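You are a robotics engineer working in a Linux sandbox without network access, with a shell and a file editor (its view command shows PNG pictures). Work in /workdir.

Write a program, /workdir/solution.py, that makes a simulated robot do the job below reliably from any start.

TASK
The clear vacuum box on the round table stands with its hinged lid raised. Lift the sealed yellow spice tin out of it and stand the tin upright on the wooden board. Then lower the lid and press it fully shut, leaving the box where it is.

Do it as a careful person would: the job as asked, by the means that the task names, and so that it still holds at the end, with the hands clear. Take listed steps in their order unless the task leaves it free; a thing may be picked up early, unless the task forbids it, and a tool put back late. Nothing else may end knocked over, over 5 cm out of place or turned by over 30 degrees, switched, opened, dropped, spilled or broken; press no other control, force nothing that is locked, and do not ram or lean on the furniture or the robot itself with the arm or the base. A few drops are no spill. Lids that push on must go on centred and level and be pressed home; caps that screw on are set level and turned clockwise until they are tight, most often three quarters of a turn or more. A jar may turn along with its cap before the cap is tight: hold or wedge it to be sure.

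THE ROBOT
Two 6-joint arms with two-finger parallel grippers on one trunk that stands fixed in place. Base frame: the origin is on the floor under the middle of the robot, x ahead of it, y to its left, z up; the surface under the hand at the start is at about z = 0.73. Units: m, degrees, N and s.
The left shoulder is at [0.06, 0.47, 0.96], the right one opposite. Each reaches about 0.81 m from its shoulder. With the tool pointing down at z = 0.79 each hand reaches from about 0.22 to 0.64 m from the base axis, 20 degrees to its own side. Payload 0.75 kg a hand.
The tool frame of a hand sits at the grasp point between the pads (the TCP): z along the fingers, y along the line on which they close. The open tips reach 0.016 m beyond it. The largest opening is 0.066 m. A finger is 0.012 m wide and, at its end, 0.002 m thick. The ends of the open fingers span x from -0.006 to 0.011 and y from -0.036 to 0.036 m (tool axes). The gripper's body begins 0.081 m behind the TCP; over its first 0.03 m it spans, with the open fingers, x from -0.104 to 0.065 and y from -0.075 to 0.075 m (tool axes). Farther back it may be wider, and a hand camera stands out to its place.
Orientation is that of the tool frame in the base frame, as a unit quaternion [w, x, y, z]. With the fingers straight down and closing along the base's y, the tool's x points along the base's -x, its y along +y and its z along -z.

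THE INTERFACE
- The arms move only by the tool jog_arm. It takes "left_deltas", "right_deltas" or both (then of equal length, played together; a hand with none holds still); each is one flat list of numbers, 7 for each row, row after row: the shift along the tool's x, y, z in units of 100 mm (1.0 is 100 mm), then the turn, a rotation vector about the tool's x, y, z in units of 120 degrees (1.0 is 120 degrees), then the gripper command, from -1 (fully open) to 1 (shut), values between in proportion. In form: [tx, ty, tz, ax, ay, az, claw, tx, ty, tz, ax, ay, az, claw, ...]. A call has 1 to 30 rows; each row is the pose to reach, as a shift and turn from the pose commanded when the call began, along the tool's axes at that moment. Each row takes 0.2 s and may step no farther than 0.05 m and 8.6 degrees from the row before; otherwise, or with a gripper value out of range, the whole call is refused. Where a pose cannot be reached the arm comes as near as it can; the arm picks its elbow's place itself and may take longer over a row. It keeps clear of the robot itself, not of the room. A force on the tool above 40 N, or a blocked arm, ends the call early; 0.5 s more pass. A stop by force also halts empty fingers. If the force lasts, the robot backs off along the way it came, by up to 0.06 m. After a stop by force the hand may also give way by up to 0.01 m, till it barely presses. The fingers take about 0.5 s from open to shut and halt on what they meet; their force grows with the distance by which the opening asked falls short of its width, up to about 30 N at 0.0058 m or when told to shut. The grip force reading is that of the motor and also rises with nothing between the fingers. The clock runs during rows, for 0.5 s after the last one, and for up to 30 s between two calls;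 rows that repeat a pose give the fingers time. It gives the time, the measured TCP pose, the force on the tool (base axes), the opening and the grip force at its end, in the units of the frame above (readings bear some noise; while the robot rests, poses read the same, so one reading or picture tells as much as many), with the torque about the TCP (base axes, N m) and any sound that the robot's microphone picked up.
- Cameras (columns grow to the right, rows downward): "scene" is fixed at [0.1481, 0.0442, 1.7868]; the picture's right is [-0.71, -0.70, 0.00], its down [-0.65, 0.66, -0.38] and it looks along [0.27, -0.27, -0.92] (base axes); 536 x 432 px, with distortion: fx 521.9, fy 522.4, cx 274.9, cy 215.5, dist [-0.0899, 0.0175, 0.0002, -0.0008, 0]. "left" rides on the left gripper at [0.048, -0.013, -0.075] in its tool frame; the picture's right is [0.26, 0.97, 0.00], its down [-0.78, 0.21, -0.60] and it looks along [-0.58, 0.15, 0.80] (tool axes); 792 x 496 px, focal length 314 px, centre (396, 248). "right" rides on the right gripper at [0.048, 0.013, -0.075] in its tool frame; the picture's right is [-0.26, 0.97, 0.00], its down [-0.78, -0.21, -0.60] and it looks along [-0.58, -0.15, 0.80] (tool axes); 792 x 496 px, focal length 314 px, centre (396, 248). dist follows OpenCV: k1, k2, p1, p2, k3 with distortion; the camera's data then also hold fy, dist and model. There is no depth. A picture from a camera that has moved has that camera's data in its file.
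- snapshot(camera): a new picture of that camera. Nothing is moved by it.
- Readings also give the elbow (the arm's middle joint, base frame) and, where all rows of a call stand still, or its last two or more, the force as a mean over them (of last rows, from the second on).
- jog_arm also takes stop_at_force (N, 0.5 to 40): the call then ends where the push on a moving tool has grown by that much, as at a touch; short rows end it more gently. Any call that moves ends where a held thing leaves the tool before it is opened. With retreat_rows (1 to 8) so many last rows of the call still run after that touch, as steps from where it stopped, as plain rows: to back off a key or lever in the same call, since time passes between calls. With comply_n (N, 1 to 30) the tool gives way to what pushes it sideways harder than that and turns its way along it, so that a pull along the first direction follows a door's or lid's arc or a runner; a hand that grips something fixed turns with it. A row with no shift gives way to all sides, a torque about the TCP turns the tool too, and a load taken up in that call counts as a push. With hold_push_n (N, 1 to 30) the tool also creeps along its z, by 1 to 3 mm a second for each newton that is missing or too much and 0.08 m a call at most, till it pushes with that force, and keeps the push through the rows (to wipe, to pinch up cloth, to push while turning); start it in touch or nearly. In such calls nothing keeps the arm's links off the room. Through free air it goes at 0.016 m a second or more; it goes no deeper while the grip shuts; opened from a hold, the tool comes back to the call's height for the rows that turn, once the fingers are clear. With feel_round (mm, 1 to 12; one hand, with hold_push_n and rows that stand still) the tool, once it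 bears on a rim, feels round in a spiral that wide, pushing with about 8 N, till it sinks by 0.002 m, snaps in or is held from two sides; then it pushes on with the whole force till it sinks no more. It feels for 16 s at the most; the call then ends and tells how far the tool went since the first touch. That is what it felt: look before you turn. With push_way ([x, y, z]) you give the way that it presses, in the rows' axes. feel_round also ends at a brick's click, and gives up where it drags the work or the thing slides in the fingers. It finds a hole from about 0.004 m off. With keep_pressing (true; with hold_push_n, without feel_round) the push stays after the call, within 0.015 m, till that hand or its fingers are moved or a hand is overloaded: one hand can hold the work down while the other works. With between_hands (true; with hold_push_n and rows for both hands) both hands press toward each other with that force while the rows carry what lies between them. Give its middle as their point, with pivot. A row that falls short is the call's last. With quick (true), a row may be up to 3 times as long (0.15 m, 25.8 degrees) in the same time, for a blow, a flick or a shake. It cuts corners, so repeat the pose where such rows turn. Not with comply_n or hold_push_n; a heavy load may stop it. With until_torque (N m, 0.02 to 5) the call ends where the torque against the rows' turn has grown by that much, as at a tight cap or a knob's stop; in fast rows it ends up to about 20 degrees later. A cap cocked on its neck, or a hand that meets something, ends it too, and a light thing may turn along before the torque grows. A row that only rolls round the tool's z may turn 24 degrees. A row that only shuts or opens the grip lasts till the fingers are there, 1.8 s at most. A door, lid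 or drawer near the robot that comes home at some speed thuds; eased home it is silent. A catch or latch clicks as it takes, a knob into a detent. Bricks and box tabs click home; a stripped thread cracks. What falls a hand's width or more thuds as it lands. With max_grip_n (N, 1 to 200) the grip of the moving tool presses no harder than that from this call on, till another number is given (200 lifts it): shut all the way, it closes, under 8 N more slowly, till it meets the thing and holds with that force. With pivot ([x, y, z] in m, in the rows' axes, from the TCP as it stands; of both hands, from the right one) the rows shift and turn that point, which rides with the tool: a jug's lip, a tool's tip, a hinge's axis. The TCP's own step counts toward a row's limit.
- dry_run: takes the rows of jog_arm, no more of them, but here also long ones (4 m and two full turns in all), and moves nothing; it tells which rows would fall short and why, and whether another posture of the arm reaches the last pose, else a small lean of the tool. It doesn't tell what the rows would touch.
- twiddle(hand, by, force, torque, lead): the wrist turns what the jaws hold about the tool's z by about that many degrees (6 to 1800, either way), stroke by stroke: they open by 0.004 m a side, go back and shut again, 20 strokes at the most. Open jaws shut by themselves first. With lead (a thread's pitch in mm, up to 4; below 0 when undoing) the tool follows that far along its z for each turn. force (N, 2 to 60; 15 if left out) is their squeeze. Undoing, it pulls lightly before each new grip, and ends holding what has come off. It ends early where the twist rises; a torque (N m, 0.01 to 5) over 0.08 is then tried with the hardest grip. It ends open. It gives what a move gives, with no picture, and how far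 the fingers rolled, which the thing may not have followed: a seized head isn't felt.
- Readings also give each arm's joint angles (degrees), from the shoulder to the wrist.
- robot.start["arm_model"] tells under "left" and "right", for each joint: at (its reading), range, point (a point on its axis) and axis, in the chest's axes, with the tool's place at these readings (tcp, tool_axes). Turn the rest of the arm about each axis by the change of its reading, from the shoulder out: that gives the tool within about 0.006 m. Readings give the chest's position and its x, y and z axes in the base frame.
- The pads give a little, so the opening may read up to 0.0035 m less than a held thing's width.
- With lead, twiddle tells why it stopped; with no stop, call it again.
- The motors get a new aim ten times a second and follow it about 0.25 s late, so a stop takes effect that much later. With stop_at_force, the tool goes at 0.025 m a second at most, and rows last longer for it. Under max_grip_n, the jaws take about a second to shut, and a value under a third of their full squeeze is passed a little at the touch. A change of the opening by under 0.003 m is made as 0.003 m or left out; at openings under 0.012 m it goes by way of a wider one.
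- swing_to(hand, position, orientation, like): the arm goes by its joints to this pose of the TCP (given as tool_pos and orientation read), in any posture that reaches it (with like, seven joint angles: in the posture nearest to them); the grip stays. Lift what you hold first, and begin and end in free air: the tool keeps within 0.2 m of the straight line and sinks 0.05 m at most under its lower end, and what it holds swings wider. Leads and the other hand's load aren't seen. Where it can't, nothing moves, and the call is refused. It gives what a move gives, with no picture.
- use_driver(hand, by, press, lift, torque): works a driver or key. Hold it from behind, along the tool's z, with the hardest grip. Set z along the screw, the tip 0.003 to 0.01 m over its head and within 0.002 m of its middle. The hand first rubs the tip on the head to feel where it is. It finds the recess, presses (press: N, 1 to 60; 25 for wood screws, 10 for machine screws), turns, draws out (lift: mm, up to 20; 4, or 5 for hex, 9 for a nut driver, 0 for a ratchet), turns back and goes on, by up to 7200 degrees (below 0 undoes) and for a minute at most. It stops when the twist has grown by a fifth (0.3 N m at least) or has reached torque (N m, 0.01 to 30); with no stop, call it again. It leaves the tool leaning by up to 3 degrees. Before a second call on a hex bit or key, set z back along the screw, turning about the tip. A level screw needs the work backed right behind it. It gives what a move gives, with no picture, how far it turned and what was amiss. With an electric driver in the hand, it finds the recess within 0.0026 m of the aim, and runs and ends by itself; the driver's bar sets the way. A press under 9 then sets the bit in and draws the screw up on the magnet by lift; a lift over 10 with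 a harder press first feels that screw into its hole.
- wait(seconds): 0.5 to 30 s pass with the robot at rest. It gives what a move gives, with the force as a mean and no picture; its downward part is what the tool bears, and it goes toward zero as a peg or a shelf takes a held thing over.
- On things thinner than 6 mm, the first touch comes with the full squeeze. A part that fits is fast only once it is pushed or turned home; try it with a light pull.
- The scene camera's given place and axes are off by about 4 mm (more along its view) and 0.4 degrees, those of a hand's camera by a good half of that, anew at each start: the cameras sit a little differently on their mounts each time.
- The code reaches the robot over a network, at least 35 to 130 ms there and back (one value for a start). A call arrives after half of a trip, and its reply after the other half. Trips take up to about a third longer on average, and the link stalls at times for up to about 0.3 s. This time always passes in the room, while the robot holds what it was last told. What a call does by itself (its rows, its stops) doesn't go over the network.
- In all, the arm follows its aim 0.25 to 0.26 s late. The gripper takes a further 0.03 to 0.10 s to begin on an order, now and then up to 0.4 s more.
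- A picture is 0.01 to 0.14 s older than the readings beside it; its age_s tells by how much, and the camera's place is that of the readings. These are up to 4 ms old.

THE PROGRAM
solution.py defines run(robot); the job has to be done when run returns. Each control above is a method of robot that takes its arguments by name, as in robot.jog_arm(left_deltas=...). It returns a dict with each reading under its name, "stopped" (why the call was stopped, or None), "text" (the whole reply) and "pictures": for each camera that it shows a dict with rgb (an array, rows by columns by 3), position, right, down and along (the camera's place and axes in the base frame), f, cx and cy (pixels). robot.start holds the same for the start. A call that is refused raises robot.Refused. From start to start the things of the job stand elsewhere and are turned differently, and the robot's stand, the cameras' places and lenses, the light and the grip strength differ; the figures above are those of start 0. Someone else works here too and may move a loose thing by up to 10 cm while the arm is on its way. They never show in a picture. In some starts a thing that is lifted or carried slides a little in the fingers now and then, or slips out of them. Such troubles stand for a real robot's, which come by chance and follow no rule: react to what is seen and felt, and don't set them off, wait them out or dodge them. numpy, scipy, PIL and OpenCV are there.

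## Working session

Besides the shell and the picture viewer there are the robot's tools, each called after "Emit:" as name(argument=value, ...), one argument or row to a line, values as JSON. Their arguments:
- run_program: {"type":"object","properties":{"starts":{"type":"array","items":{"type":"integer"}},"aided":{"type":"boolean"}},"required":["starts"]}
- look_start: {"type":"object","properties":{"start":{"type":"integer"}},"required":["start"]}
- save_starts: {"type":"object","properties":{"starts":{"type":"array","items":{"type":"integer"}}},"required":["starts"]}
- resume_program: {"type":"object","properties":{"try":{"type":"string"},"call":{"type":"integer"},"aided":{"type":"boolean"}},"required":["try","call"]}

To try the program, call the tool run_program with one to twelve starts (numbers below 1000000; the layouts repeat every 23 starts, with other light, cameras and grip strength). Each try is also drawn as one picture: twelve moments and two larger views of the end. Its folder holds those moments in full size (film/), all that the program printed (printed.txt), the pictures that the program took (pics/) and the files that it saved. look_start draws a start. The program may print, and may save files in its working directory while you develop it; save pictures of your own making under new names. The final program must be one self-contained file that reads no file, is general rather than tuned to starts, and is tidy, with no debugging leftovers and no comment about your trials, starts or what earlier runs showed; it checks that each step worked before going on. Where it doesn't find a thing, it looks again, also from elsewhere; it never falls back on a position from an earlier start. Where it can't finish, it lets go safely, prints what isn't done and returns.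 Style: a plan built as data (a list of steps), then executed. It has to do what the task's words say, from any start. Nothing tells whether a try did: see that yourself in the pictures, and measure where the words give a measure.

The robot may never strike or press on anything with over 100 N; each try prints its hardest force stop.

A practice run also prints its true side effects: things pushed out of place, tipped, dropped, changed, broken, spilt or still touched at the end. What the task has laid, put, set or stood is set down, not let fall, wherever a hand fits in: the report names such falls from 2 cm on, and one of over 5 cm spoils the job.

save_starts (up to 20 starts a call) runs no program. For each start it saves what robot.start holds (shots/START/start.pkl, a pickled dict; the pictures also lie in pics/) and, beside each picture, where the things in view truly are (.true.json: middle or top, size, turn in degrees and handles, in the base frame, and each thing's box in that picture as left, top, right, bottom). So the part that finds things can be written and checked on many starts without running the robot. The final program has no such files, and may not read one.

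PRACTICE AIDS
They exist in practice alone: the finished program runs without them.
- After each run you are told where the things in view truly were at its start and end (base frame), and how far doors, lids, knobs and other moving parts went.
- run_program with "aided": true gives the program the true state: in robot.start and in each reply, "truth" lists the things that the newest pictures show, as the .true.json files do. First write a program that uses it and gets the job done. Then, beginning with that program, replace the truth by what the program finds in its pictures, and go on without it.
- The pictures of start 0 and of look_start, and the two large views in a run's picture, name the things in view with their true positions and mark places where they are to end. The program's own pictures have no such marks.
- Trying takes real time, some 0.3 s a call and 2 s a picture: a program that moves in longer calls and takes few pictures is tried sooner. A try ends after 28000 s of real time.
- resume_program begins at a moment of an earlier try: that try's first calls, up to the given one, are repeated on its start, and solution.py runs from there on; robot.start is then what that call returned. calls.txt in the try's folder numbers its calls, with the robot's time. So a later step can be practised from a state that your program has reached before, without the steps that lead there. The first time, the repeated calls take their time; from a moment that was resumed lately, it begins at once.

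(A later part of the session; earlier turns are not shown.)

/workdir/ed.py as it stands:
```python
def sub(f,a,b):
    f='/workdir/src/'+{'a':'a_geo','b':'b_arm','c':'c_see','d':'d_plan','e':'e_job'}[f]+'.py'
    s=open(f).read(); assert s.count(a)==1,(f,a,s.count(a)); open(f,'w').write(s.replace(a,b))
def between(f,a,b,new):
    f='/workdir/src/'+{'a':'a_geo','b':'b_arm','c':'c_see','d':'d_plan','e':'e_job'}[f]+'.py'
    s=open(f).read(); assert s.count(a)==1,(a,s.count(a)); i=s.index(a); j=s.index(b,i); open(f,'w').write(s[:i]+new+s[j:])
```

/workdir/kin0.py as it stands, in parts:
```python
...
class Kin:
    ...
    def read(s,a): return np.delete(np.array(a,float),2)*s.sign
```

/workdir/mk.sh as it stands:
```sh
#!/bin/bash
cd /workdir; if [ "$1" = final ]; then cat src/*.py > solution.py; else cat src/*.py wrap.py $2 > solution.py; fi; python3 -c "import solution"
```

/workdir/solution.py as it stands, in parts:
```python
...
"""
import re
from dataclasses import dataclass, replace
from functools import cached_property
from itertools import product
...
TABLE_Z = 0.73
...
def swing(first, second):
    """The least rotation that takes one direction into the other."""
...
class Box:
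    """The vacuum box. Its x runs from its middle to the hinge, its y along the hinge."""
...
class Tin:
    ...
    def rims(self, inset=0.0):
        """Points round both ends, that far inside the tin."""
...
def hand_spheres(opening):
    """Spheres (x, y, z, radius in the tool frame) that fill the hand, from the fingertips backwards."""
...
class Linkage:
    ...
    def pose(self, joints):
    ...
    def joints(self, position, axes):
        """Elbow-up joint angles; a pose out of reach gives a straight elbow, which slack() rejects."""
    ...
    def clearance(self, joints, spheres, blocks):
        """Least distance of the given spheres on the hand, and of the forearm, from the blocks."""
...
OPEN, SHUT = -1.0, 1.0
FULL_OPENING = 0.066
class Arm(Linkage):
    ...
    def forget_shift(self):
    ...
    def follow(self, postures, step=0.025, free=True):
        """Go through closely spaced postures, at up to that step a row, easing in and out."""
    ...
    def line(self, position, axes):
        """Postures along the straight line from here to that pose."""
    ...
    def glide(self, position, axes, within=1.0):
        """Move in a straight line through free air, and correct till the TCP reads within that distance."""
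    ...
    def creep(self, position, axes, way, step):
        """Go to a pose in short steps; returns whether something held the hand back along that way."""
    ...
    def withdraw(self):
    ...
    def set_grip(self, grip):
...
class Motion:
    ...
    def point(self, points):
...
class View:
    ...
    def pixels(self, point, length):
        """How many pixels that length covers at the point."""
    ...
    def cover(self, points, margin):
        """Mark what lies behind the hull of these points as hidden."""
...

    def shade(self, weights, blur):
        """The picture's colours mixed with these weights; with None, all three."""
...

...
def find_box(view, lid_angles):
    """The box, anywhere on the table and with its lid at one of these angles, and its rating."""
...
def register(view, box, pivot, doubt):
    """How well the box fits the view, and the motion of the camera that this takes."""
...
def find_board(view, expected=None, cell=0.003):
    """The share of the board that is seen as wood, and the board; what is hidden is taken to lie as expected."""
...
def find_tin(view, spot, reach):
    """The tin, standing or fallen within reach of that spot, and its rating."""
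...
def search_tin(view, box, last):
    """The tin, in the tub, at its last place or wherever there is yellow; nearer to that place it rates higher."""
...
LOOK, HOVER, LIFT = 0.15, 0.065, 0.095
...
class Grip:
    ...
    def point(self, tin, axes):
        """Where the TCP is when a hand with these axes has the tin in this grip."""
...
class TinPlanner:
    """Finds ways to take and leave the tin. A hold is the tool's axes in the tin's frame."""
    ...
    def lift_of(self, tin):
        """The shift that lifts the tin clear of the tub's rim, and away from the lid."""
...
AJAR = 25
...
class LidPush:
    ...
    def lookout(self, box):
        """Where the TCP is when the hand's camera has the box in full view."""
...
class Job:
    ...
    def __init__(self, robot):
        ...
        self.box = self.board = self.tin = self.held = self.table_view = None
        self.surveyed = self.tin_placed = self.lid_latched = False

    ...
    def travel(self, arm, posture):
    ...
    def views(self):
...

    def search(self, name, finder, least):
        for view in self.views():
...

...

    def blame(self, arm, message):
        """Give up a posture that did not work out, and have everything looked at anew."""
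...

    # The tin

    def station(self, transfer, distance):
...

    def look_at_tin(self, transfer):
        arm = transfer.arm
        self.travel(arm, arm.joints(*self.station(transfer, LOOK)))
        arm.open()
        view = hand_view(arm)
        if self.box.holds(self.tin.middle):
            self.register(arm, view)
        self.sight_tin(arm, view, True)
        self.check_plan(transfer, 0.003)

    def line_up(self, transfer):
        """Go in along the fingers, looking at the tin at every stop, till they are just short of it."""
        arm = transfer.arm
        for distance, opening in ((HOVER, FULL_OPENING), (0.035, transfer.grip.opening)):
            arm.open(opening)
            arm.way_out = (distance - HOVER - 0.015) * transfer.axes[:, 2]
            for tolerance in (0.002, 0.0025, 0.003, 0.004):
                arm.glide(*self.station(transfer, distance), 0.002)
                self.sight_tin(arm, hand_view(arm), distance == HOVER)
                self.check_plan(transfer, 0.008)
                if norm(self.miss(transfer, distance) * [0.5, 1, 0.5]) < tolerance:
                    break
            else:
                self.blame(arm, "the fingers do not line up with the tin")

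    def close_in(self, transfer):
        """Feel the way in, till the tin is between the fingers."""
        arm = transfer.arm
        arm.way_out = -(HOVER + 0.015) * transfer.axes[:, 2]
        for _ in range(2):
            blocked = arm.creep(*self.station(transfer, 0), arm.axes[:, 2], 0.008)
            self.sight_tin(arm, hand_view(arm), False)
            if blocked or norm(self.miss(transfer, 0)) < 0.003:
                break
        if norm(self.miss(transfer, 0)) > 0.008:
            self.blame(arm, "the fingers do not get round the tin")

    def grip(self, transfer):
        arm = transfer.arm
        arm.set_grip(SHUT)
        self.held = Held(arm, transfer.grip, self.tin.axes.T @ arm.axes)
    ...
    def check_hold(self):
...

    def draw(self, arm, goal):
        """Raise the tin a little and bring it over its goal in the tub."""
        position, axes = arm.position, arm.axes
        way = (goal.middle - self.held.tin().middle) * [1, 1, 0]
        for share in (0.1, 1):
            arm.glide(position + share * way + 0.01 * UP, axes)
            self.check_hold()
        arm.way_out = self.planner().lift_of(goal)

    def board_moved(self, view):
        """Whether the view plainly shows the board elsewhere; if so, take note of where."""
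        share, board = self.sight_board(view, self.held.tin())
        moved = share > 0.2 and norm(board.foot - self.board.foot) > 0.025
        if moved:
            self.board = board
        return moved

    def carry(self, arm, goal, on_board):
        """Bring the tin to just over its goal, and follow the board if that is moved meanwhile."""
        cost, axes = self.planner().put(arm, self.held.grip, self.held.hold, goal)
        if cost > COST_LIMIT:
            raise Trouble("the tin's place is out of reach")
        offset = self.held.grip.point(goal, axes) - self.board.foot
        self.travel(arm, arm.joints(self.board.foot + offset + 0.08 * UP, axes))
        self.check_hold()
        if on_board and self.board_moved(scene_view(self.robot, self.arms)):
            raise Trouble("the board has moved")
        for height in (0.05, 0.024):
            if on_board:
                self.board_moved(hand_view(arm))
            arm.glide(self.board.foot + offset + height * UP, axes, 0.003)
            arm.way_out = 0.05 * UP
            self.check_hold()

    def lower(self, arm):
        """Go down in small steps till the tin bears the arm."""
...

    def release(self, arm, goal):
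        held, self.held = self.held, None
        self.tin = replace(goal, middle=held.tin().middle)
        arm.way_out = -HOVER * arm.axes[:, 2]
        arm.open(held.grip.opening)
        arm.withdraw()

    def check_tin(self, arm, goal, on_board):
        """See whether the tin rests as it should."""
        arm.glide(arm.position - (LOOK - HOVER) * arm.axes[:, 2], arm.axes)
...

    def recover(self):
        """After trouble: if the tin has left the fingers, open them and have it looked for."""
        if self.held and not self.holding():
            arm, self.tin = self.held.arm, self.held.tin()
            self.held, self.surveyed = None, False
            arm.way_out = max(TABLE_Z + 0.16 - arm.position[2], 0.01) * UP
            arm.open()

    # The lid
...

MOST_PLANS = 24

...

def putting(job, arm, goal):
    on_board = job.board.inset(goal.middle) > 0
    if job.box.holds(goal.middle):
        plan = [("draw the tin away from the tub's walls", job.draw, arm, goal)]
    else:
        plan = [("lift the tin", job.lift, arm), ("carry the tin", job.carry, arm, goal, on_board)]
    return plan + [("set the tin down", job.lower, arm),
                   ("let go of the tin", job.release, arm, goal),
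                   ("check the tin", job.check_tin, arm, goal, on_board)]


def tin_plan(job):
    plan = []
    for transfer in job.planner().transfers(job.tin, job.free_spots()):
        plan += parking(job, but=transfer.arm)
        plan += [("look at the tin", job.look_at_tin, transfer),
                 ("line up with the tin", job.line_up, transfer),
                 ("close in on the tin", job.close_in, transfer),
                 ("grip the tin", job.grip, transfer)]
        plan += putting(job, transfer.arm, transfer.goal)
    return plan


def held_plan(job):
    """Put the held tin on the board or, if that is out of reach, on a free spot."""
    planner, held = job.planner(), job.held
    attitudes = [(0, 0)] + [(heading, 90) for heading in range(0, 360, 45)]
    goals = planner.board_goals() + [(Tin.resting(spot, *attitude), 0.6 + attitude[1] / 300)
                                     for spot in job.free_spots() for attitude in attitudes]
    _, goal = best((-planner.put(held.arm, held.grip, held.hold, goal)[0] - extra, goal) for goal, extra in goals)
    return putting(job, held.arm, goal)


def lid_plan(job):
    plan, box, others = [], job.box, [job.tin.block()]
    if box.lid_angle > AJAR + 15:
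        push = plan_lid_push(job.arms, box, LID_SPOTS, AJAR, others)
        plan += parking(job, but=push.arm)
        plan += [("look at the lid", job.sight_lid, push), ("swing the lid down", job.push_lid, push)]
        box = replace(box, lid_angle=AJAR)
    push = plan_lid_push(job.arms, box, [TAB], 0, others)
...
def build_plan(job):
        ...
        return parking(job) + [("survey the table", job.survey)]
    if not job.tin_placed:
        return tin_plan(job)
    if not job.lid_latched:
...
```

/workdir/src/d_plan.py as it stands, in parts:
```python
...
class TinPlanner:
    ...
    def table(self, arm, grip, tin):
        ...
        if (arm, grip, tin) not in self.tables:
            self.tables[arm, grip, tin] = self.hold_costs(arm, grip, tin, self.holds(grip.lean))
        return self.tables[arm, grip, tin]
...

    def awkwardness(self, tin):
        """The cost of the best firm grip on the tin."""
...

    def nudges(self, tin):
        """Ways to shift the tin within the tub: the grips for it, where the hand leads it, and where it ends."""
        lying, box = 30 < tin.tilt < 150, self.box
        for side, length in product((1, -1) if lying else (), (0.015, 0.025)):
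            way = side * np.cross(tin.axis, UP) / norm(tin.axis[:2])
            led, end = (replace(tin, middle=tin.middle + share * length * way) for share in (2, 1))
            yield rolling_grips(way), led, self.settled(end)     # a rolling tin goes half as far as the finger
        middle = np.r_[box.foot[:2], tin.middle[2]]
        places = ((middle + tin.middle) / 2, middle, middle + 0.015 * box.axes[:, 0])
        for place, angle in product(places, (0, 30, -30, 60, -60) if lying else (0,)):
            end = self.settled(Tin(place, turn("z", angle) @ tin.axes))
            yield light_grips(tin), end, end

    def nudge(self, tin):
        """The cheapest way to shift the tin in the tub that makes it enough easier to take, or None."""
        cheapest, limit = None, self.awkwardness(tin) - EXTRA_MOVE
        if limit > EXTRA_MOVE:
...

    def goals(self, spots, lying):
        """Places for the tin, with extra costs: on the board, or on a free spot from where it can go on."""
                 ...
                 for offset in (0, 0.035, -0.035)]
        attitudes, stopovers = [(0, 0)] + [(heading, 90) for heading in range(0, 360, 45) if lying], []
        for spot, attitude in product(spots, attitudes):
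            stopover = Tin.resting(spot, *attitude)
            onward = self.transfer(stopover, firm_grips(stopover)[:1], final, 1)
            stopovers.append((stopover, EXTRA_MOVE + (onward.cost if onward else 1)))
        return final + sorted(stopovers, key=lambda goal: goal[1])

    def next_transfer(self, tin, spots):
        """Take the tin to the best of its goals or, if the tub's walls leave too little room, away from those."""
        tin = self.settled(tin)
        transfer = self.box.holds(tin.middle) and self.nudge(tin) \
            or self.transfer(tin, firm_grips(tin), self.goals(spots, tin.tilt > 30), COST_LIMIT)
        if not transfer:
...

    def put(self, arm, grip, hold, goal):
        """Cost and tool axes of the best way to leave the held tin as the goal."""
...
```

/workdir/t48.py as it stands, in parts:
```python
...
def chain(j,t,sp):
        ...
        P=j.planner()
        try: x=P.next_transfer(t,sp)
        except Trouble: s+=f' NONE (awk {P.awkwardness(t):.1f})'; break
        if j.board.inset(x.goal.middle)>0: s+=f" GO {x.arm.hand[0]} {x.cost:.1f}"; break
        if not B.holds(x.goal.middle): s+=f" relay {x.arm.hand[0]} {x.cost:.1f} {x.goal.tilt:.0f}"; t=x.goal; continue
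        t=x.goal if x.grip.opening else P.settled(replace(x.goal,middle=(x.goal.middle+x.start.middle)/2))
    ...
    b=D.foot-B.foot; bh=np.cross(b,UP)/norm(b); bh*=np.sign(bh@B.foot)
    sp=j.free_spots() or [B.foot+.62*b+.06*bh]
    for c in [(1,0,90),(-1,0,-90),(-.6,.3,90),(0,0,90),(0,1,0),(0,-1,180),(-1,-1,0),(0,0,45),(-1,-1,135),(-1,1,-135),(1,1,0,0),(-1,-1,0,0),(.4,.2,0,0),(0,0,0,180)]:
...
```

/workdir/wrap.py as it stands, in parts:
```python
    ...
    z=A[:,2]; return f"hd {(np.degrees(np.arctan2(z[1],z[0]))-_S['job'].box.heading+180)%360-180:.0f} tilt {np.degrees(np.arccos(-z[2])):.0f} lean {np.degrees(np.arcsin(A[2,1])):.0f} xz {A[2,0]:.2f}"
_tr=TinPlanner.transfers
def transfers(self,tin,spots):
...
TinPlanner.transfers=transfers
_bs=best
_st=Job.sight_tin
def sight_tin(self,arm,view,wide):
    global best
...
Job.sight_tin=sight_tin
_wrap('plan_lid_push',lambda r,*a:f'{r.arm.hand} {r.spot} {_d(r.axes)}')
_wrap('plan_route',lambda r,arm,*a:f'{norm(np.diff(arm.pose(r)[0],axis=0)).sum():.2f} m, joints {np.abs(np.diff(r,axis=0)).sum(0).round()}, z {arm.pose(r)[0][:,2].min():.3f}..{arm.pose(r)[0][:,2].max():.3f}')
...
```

View /workdir/v/h.png

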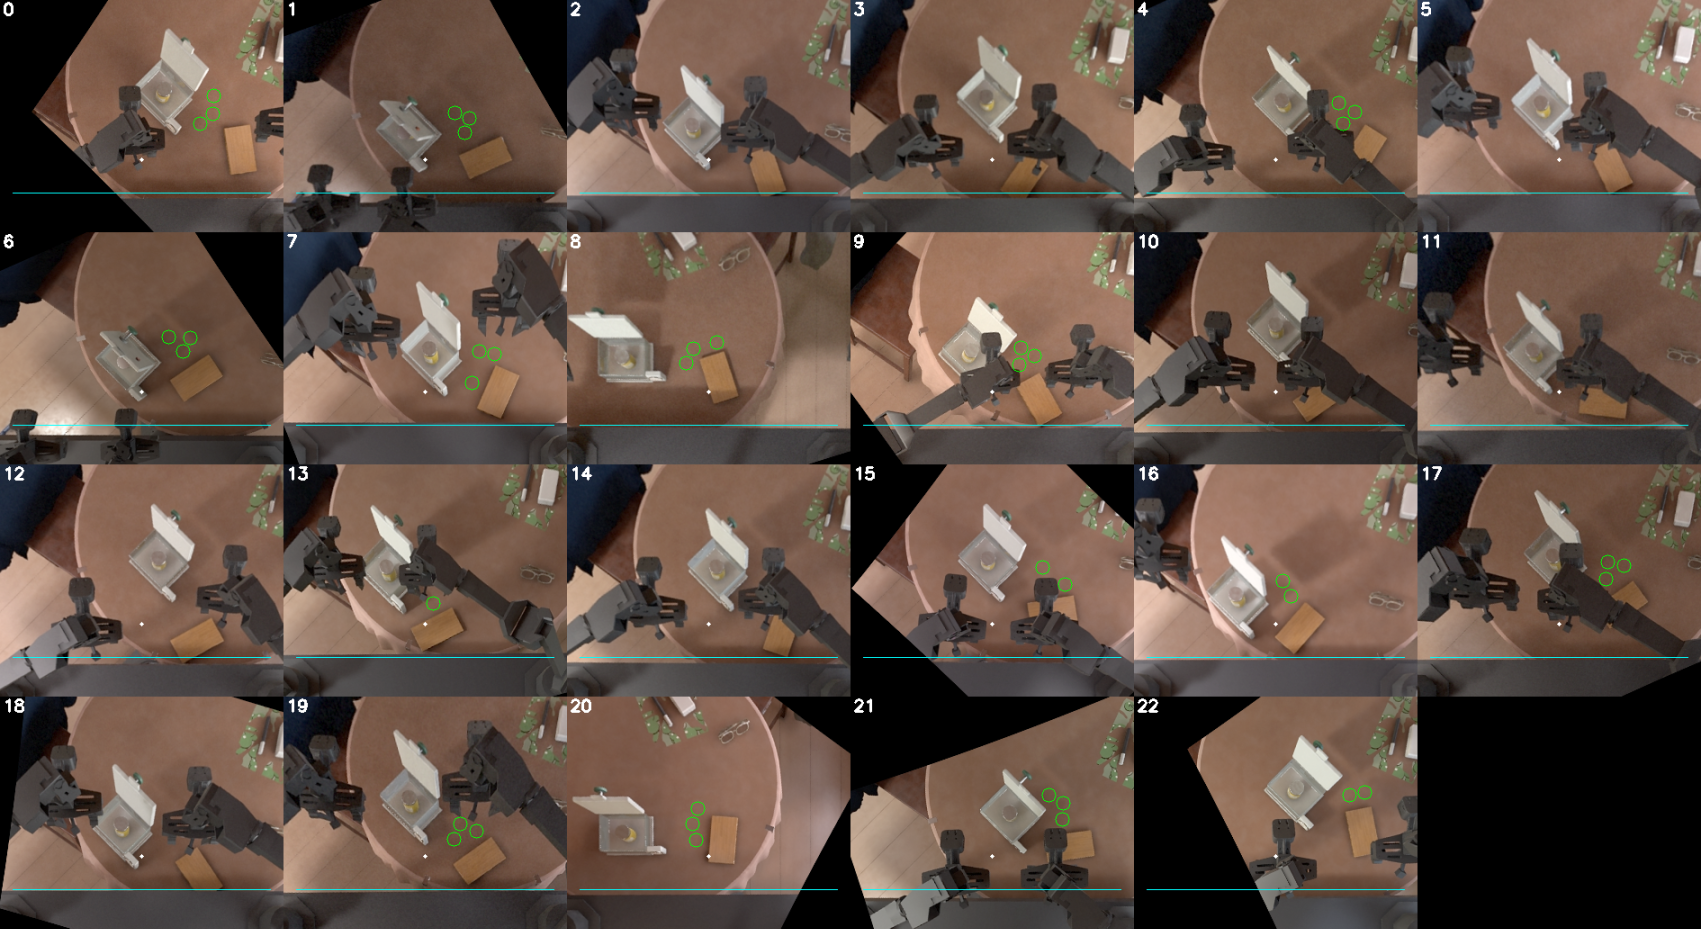

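```bash
cd /workdir && cat > p7.py <<'E'
from ed import *
between('d','    def awkwardness(','    def goals(','''    def nudges(self, tin):
        """Ways to shift the tin within the tub: the grips for it, where the hand leads it, and where it ends."""
        lying, box = 30 < tin.tilt < 150, self.box
        for side, length in product((1, -1) if lying else (), (0.012, 0.025, 0.04, 0.055)):
            # A rolling tin goes half as far as the finger, and a long way takes more than one go.
            way = side * np.cross(tin.axis, UP) / norm(tin.axis[:2])
            led, end = (replace(tin, middle=tin.middle + far * way) for far in (min(2 * length, 0.05), length))
            if norm(self.settled(end).middle - end.middle) < 0.003:
                yield rolling_grips(way), led, end
        middle = np.r_[box.foot[:2], tin.middle[2]]
        places = ((middle + tin.middle) / 2, middle, middle + 0.015 * box.axes[:, 0])
        for place, angle in product(places, (0, 30, -30, 60, -60) if lying else (0,)):
            end = self.settled(Tin(place, turn("z", angle) @ tin.axes))
            yield light_grips(tin), end, end

''')
between('d','        tin = self.settled(tin)\n        transfer = self.box.holds','    def put(','''        tin, goals = self.settled(tin), self.goals(spots, tin.tilt > 30)
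        chosen = self.transfer(tin, firm_grips(tin), goals, COST_LIMIT)
        limit = (chosen.cost if chosen else HOPELESS) - EXTRA_MOVE
        for grips, led, end in self.nudges(tin) if self.box.holds(tin.middle) else ():
            onward = self.transfer(end, firm_grips(end), goals, limit - EXTRA_MOVE)
            nudge = onward and self.transfer(tin, grips, [(led, 0)], min(limit - onward.cost, COST_LIMIT))
            if nudge:
                chosen, limit = nudge, nudge.cost + onward.cost
        if not chosen:
            raise Trouble("no arm can get a safe grip on the tin")
        return chosen

''')
sub('d','''        attitudes, stopovers = [(0, 0)] + [(heading, 90) for heading in range(0, 360, 45) if lying], []
        for spot, attitude in product(spots, attitudes):
            stopover = Tin.resting(spot, *attitude)
            onward = self.transfer(stopover, firm_grips(stopover)[:1], final, 1)
            stopovers.append((stopover, EXTRA_MOVE + (onward.cost if onward else 1)))
''','''        attitudes, stopovers = [(0, 0)] + [(heading, 90) for heading in range(0, 360, 45) if lying], []
        for spot, (heading, tilt) in product(spots, attitudes):
            stopover = Tin.resting(spot, heading, tilt)
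            onward = self.transfer(stopover, firm_grips(stopover)[:1], final, 0.6)
            extra = EXTRA_MOVE + (onward.cost if onward else 0.6)
            stopovers.append((stopover, extra))
            stopovers += [(Tin.resting(spot, heading, aslant), extra + 0.4) for aslant in (65, 115) if tilt]
''')
sub('d','''self.hold_costs(arm, grip, tin, self.holds(grip.lean))''','''np.float32(self.hold_costs(arm, grip, tin, self.holds(grip.lean)))''')
E
python3 p7.py
python3 - <<'E'
s=open('/workdir/t48.py').read()
s=s.replace("s+=f' NONE (awk {P.awkwardness(t):.1f})'","s+=' NONE'").replace("    sp=j.free_spots() or","    j.table_view.tints=j.table_view.tints*0; sp=j.free_spots() or").replace("t=x.goal; continue","t=x.goal if x.goal.tilt<1 else Tin.resting(np.r_[x.goal.middle[:2],.73],np.degrees(np.arctan2(*x.goal.axis[1::-1])),90); continue")
open('/workdir/t48.py','w').write(s)
E
(timeout 570 python3 t48.py 1 > o1.txt &  timeout 570 python3 t48.py 10 > o2.txt; wait); cat o1.txt o2.txt
```

```text
layout 1
(37,-0,90) hop l 1.8 (19,0,150) GO l 0.7 61s
(-37,0,-90) roll l 1.1 (-12,0,-90) roll l 0.1 (0,-0,-90) hop l 1.1 (15,-0,-150) GO l 0.7 147s
(-22,14,90) roll l 0.5 (3,13,90) roll l 0.1 (15,13,90) hop l 1.0 (15,-0,150) GO l 0.7 152s
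(0,0,90) hop l 1.1 (15,-0,150) GO l 0.7 61s
(0,54,0) relay r 1.6 90 GO r 0.2 30s
(0,-54,180) roll l 0.2 (0,-29,180) GO l 1.0 32s
(-28,-54,0) roll l 0.2 (-28,-29,0) roll l 0.1 (-28,-4,0) roll l 0.1 (-28,8,0) relay r 1.2 90 GO r 0.2 77s
layout 10
(37,0,90) roll r 1.0 (12,0,90) roll r 0.4 (-0,0,90) relay r 2.8 90 GO r 0.2 72s
(-37,-0,-90) roll r 1.5 (-12,-0,-90) roll r 0.4 (0,-0,-90) GO r 2.5 54s
(-22,14,90) roll r 1.1 (3,13,90) roll l 0.4 (15,14,90) relay r 3.9 90 GO r 0.2 85s
(0,0,90) relay r 2.8 90 GO r 0.2 25s
(0,54,0) roll l 0.4 (0,29,0) relay l 2.4 65 GO r 0.2 28s
(-0,-54,180) roll l 0.4 (-0,-29,180) roll l 0.2 (-0,-4,180) GO l 0.7 27s
(-28,-54,0) roll l 0.7 (-28,-29,0) hop l 1.5 (-14,-14,0) relay l 2.6 65 GO r 0.2 76s
(0,0,45) relay r 3.5 90 GO r 0.2 31s
(-20,-37,135) GO l 3.4 17s
(-20,37,-135) GO l 3.4 13s
(37,54,up) hop l 2.1 (15,0,up) GO l 0.3 6s
(-37,-54,up) hop l 1.7 (-18,-27,up) GO l 0.6 7s
(15,11,up) GO l 0.4 2s
(0,0,down) relay r 1.3 90 GO r 0.2 20s
```

```bash
cd /workdir && cat > p8.py <<'E'
from ed import *
sub('e','self.surveyed = self.tin_placed = self.lid_latched = False','self.surveyed = self.tin_seen = self.tin_placed = self.lid_latched = False')
between('e','    def search(self, name','    def blame(','''    def search(self, finder, least):
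        """What the finder finds in the first view that shows it well enough, or None."""
        return next((thing for rating, thing in map(finder, self.views()) if rating > least), None)

    def survey(self):
        """Find the box and the board, and the tin unless it is in the tub."""
        for arm in self.arms:
            arm.forget_shift()
        self.table_view = scene_view(self.robot, self.arms)
        lid_angles = {0, AJAR, 90, self.box.lid_angle} if self.box else {90}
        box = self.search(lambda view: find_box(view, lid_angles), 0.45)
        if not box:
            raise Trouble("the box is not to be seen")
        self.box = box
        self.lid_latched &= box.lid_angle < AJAR
        tin = self.tin and self.search(lambda view: search_tin(view, box, self.tin.middle), 0.62)
        if self.tin_placed and not tin:
            raise Trouble("the tin is not to be seen")
        self.tin_seen = bool(tin) and not box.holds(tin.middle)
        self.tin = tin if self.tin_seen else Tin.resting(box.foot + Box.FLOOR * UP)
        self.board = self.search(lambda view: find_board(view.without(self.tin)), 0.38)
        if not self.board:
            raise Trouble("the board is not to be seen")
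        inset = self.board.inset(self.tin.middle)
        self.tin_placed = self.tin.tilt < 25 and inset > Tin.RADIUS - (0.012 if self.tin_placed else 0.006)
        self.surveyed = True

''')
between('e','    def sight_tin(','    # The tin\n','''    def sight_tin(self, arm, view):
        """Bring the tin's place up to date, also if it was moved or has fallen."""
        rating, tin = follow_tin(view, self.tin, 0.012)
        spot = self.box.foot if self.box.holds(self.tin.middle) else self.tin.middle
        rating, tin = best([(rating + 0.02, tin), find_tin(view, spot, 0.06)])
        if rating < 0.55:
            self.blame(arm, "the tin is not seen where it was")
        self.tin, self.tin_seen = tin, True

    def look_from(self, arm, posture):
        self.travel(arm, posture)
        arm.open()
        view = hand_view(arm)
        if self.box.holds(self.tin.middle):
            self.register(arm, view)
        self.sight_tin(arm, view)

''')
between('e','    def look_at_tin(','    def grip(','''    def look_at_tin(self, transfer):
        self.look_from(transfer.arm, transfer.arm.joints(*self.station(transfer, LOOK)))
        self.check_plan(transfer, 0.003)

    def line_up(self, transfer, distance, opening):
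        """Go in along the fingers to that distance, and correct till they point at the tin."""
        arm = transfer.arm
        arm.open(opening)
        arm.way_out = (distance - HOVER - 0.015) * transfer.axes[:, 2]
        for tolerance in (0.002, 0.0025, 0.003, 0.004):
            arm.glide(*self.station(transfer, distance), 0.002)
            self.sight_tin(arm, hand_view(arm))
            self.check_plan(transfer, 0.008)
            if norm(self.miss(transfer, distance) * [0.5, 1, 0.5]) < tolerance:
                return
        self.blame(arm, "the fingers do not line up with the tin")

    def close_in(self, transfer):
        """Feel the way in, till the tin is between the fingers. A dim look through the tub's wall is not heeded."""
        arm = transfer.arm
        arm.way_out = -(HOVER + 0.015) * transfer.axes[:, 2]
        for _ in range(2):
            blocked = arm.creep(*self.station(transfer, 0), arm.axes[:, 2], 0.008)
            rating, tin = follow_tin(hand_view(arm), self.tin, 0.012)
            if rating > 0.6 + 8 * norm(tin.middle - self.tin.middle):
                self.tin = tin
            if blocked or norm(self.miss(transfer, 0)) < 0.003:
                break
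        if norm(self.miss(transfer, 0)) > 0.008:
            self.blame(arm, "the fingers do not get round the tin")

    def roll(self, transfer):
        """Set the shut fingertips on the lying tin, lightly, and lead it along the tub's floor."""
        arm, way = transfer.arm, transfer.goal.middle - transfer.start.middle
        arm.set_grip(SHUT)
        arm.glide(*self.station(transfer, 0.02), 0.002)
        arm.way_out, self.surveyed = -(HOVER + 0.015) * transfer.axes[:, 2], False
        position, axes = self.station(transfer, 0)
        arm.creep(position - 0.004 * UP, axes, axes[:, 2], 0.006)
        arm.follow(arm.line(position - 0.003 * UP + way, axes), 0.005, free=False)
        arm.way_out = self.planner().lift_of(transfer.goal)

''')
between('e','    def draw(','    def lower(','''    def draw(self, arm, goal):
        """Raise the tin a little and bring it over its goal in the tub."""
        tin = self.held.tin()
        axes = swing(tin.axis, goal.axis) @ arm.axes
        end = self.held.grip.point(replace(goal, middle=np.r_[goal.middle[:2], tin.middle[2]]), axes)
        for position, axes in ((arm.position + 0.1 * (end - arm.position), arm.axes), (end, axes)):
            arm.glide(position + 0.01 * UP, axes)
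            self.check_hold()
        arm.way_out = self.planner().lift_of(goal)

    def carry(self, arm, goal):
        """Bring the tin to a little over its goal."""
        cost, axes = self.planner().put(arm, self.held.grip, self.held.hold, goal)
        if cost > COST_LIMIT:
            raise Trouble("the tin's place is out of reach")
        self.travel(arm, arm.joints(self.held.grip.point(goal, axes) + 0.08 * UP, axes))
        self.check_hold()

    def check_board(self):
        """Take note if the board is plainly no longer where it was."""
        view = scene_view(self.robot, self.arms).without(self.held.tin())
        rating, board = find_board(view)
        if rating > max(0.3, 2 * rate_board(view, self.board)) and 0.025 < norm(board.foot - self.board.foot) < 0.15:
            self.board = board
            raise Trouble("the board has moved")

    def descend(self, arm, goal):
        """Bring the tin to just over its goal."""
        arm.glide(arm.position + goal.middle - self.held.tin().middle + 0.024 * UP, arm.axes, 0.003)
        arm.way_out = 0.05 * UP
        self.check_hold()

''')
between('e','    def release(','    def recover(','''    def release(self, arm, goal):
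        """Open the fingers and draw them back; the survey that follows checks how the tin rests."""
        held, self.held, self.surveyed = self.held, None, False
        self.tin = replace(goal, middle=held.tin().middle)
        arm.way_out = -HOVER * arm.axes[:, 2]
        arm.open(held.grip.opening)
        arm.withdraw()

''')
sub('e','''            arm, self.tin = self.held.arm, self.held.tin()
            self.held, self.surveyed = None, False
            arm.way_out = max(TABLE_Z + 0.16 - arm.position[2], 0.01) * UP
            arm.open()
''','''            held, self.held, self.surveyed = self.held, None, False
            self.tin = held.tin()
            held.arm.way_out = max(TABLE_Z + 0.16 - held.arm.position[2], 0.01) * UP
            held.arm.open(held.grip.opening)
''')
between('e','def putting(','def lid_plan(','''def putting(job, arm, goal):
    if job.box.holds(goal.middle):
        plan = [("draw the tin away from the tub's walls", job.draw, arm, goal)]
    else:
        plan = [("lift the tin", job.lift, arm),
                ("carry the tin", job.carry, arm, goal),
                ("check the board", job.check_board),
                ("bring the tin down", job.descend, arm, goal)]
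    return plan + [("set the tin down", job.lower, arm), ("let go of the tin", job.release, arm, goal)]


def tub_plan(job):
    arm, posture = job.planner().lookout()
    return parking(job, but=arm) + [("look into the tub", job.look_from, arm, posture)]


def tin_plan(job):
    transfer = job.planner().next_transfer(job.tin, job.free_spots())
    if not transfer:
        job.surveyed = False
        raise Trouble("no arm can get a safe grip on the tin")
    plan = parking(job, but=transfer.arm) + [("look at the tin", job.look_at_tin, transfer),
                                             ("hover over the tin", job.line_up, transfer, HOVER, FULL_OPENING)]
    if not transfer.grip.opening:
        return plan + [("roll the tin away from the tub's wall", job.roll, transfer)]
    return plan + [("line up with the tin", job.line_up, transfer, 0.035, transfer.grip.opening),
                   ("close in on the tin", job.close_in, transfer),
                   ("grip the tin", job.grip, transfer),
                   *putting(job, transfer.arm, transfer.goal)]


def held_plan(job):
    """Put the held tin on the board or, if that is out of reach, on a free spot."""
    planner, held = job.planner(), job.held
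    _, goal = best((-planner.put(held.arm, held.grip, held.hold, goal)[0] - extra, goal)
                   for goal, extra in planner.goals(job.free_spots(), lying=True))
    return putting(job, held.arm, goal)


''')
sub('e','''    if not job.tin_placed:
        return tin_plan(job)''','''    if not job.tin_seen:
        return tub_plan(job)
    if not job.tin_placed:
        return tin_plan(job)''')
sub('e','MOST_PLANS = 24','MOST_PLANS = 70')
sub('d','''        if not chosen:
            raise Trouble("no arm can get a safe grip on the tin")
        return chosen
''','''        return chosen
''')
sub('d','''if the tub's walls leave too little room, away from those."""''','''if the tub's walls leave too little room, away from those.

        Returns None if there is no safe way.
        """''')
sub('c','''    def shade(self, weights''','''    def without(self, tin):
        """The same view with the tin hidden."""
        view = copy(self)
        view.open = self.open.copy()
        view.cover(tin.rims(), int(self.pixels(tin.middle, 0.006)))
        return view

    def shade(self, weights''')
sub('a','import re\n','import re\nfrom copy import copy\n')
s=open('wrap.py').read()
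i=s.index('_tr=TinPlanner.transfers'); j=s.index('_bs=best')
s=s[:i]+'''_tr=TinPlanner.next_transfer
def next_transfer(self,tin,spots):
    t=_time.time(); print(f'   planning for tin in box frame {_mm((tin.middle-self.box.foot)@self.box.axes)} axis {(tin.axis@self.box.axes).round(2)}, {len(spots)} spots'); x=_tr(self,tin,spots)
    print('   transfer',x and (x.arm.hand,x.grip.depth,x.grip.pad[::2],x.grip.opening,round(float(x.cost),2),_d(x.axes),_mm(x.goal.middle),(x.goal.axis@self.box.axes).round(1).tolist()),f'({_time.time()-t:.1f}s)'); return x
TinPlanner.next_transfer=next_transfer
'''+s[j:]
i=s.index('def sight_tin(self,arm,view,wide)'); j=s.index("_wrap('plan_lid_push'")
s=s[:i]+'''def sight_tin(self,arm,view):
    global best
    top=[]
    def spy(r,c=None):
        x=_bs(r,c); top.append(x); return x
    best=spy
    try: _st(self,arm,view)
    finally:
        best=_bs; print('   tin',_thing(top[-1]))
Job.sight_tin=sight_tin
_ft=follow_tin
def follow_tin(view,tin,reach):
    r=_ft(view,tin,reach)
    if _S['step'].startswith('close'): print('   follow',_thing(r))
    return r
_wrap('rate_board',lambda r,*a:f'{r:.2f}') if 0 else None
'''+s[j:]
open('wrap.py','w').write(s)
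s=open('t48.py').read().replace("        try: x=P.next_transfer(t,sp)\n        except Trouble: s+=' NONE'; break","        x=P.next_transfer(t,sp)\n        if not x: s+=' NONE'; break"); open('t48.py','w').write(s)
E
python3 p8.py && ./mk.sh dev && python3 -m pyflakes solution.py 2>&1 | head; grep -n "sight_board\|check_tin\|tin_in_tub\|board_goals\|RELAY" src/*.py
cat > t50.py <<'E'
exec(open('t30.py').read().split("if __name__")[0])
for i in range(23):
    j=job_of(i); B=j.box; j.table_view.tints=j.table_view.tints*0; t=time.time(); P=j.planner()
    a,q=P.lookout(); p,A=a.pose(q); x=P.next_transfer(j.tin,j.free_spots())
    print(i,a.hand,desc(A,B),q.round(),f'gap {a.clearance(q,hand_spheres(.066),P.blocks):.3f}','|',x.arm.hand,x.grip.depth,f'{x.cost:.2f}',desc(x.axes,B),'board' if j.board.inset(x.goal.middle)>0 else 'tub' if B.holds(x.goal.middle) else 'relay',f'{time.time()-t:.1f}s')
E
python3 t50.py
```

```text
python3.13: No module named pyflakes
0 right hd 50 tilt 24 lean 0 xz -0.41 [ 46.  39.  61. -17.  62.  47.] gap 0.053 | right 0.012 0.43 hd 55 tilt 28 lean 0 xz -0.47 board 1.3s
1 left hd 0 tilt 12 lean 0 xz -0.21 [-48.  30.  73.   1.  65.  -3.] gap 0.047 | right 0.012 0.50 hd 66 tilt 37 lean 8 xz -0.58 board 2.8s
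2 left hd -0 tilt 12 lean 0 xz -0.21 [-48.  29.  75.   1.  64.  -3.] gap 0.047 | right 0.012 0.50 hd 66 tilt 37 lean 8 xz -0.58 board 2.7s
3 left hd -0 tilt 20 lean -0 xz -0.34 [-42.  41.  56.  -1.  63.   3.] gap 0.072 | left 0.022 0.18 hd 0 tilt 32 lean 0 xz -0.53 board 0.8s
4 right hd 50 tilt 24 lean 0 xz -0.41 [ 52.  40.  59. -19.  65.  53.] gap 0.053 | right 0.012 0.43 hd 55 tilt 28 lean 0 xz -0.47 board 1.3s
5 left hd -0 tilt 16 lean 0 xz -0.28 [-42.  35.  65.  -1.  64.   3.] gap 0.058 | left 0.022 0.48 hd 0 tilt 32 lean 0 xz -0.53 relay 1.8s
6 left hd 0 tilt 16 lean 0 xz -0.28 [-48.  30.  75.   1.  60.  -3.] gap 0.058 | right 0.012 0.49 hd 66 tilt 37 lean 8 xz -0.58 board 2.3s
7 left hd -5 tilt 16 lean -0 xz -0.28 [-51.  37.  61.   0.  65.  -2.] gap 0.058 | right 0.022 0.30 hd 40 tilt 12 lean 0 xz 0.21 board 1.8s
8 left hd -25 tilt 12 lean 0 xz -0.21 [-24.   2. 114.  -0.  51.   1.] gap 0.046 | left 0.03 0.10 hd 0 tilt 16 lean 0 xz 0.28 board 0.9s
9 left hd 0 tilt 12 lean 0 xz -0.21 [-42.  27.  78.  -1.  63.   3.] gap 0.047 | left 0.022 0.37 hd 0 tilt 32 lean 0 xz -0.53 board 2.0s
10 left hd -0 tilt 24 lean -0 xz -0.41 [-42.  45.  51.  -1.  60.   3.] gap 0.086 | left 0.022 0.31 hd 0 tilt 40 lean 0 xz -0.64 board 0.9s
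11 left hd 0 tilt 12 lean -0 xz -0.21 [-42.  28.  77.  -1.  63.   3.] gap 0.047 | left 0.022 0.26 hd 0 tilt 32 lean 0 xz -0.53 board 1.7s
12 right hd 50 tilt 24 lean 0 xz -0.41 [ 48.  39.  61. -18.  63.  49.] gap 0.053 | right 0.012 0.43 hd 55 tilt 28 lean 0 xz -0.47 board 1.4s
13 left hd 0 tilt 12 lean 0 xz -0.21 [-36.  29.  75.  -2.  64.  10.] gap 0.047 | left 0.03 0.13 hd -15 tilt 12 lean 0 xz 0.21 board 0.8s
14 right hd 50 tilt 24 lean 0 xz -0.41 [ 52.  40.  60. -19.  65.  53.] gap 0.053 | right 0.012 0.43 hd 55 tilt 28 lean 0 xz -0.47 board 1.5s
15 left hd -0 tilt 24 lean 0 xz -0.41 [-42.  39.  61.  -1.  56.   3.] gap 0.086 | right 0.012 0.69 hd 66 tilt 37 lean 8 xz -0.58 board 2.6s
16 left hd -0 tilt 12 lean 0 xz -0.21 [-41.  15.  98.  -1.  56.   4.] gap 0.047 | left 0.022 0.18 hd -15 tilt 16 lean 0 xz 0.28 board 1.3s
17 left hd 0 tilt 24 lean 0 xz -0.41 [-42.  40.  60.  -1.  56.   3.] gap 0.086 | right 0.012 0.68 hd 66 tilt 37 lean 8 xz -0.58 board 2.3s
18 left hd -0 tilt 12 lean 0 xz -0.21 [-48.  24.  83.   1.  61.  -3.] gap 0.047 | right 0.012 0.52 hd 66 tilt 37 lean 8 xz -0.58 board 3.3s
19 left hd 0 tilt 16 lean 0 xz -0.28 [-42.  39.  58.  -1.  67.   3.] gap 0.058 | left 0.022 0.47 hd -0 tilt 36 lean 0 xz -0.59 board 1.9s
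20 left hd -25 tilt 12 lean 0 xz -0.21 [-26.  -2. 120.   0.  50.  -2.] gap 0.046 | left 0.03 0.15 hd 0 tilt 20 lean 0 xz 0.34 board 1.4s
21 right hd 35 tilt 16 lean 0 xz -0.28 [ 51.  40.  56. -14.  76.  64.] gap 0.052 | right 0.022 0.22 hd 30 tilt 12 lean 0 xz 0.21 board 1.1s
22 right hd 50 tilt 24 lean -0 xz -0.41 [ 46.  39.  61. -17.  62.  46.] gap 0.053 | right 0.012 0.42 hd 55 tilt 28 lean 0 xz -0.47 board 1.3s
```

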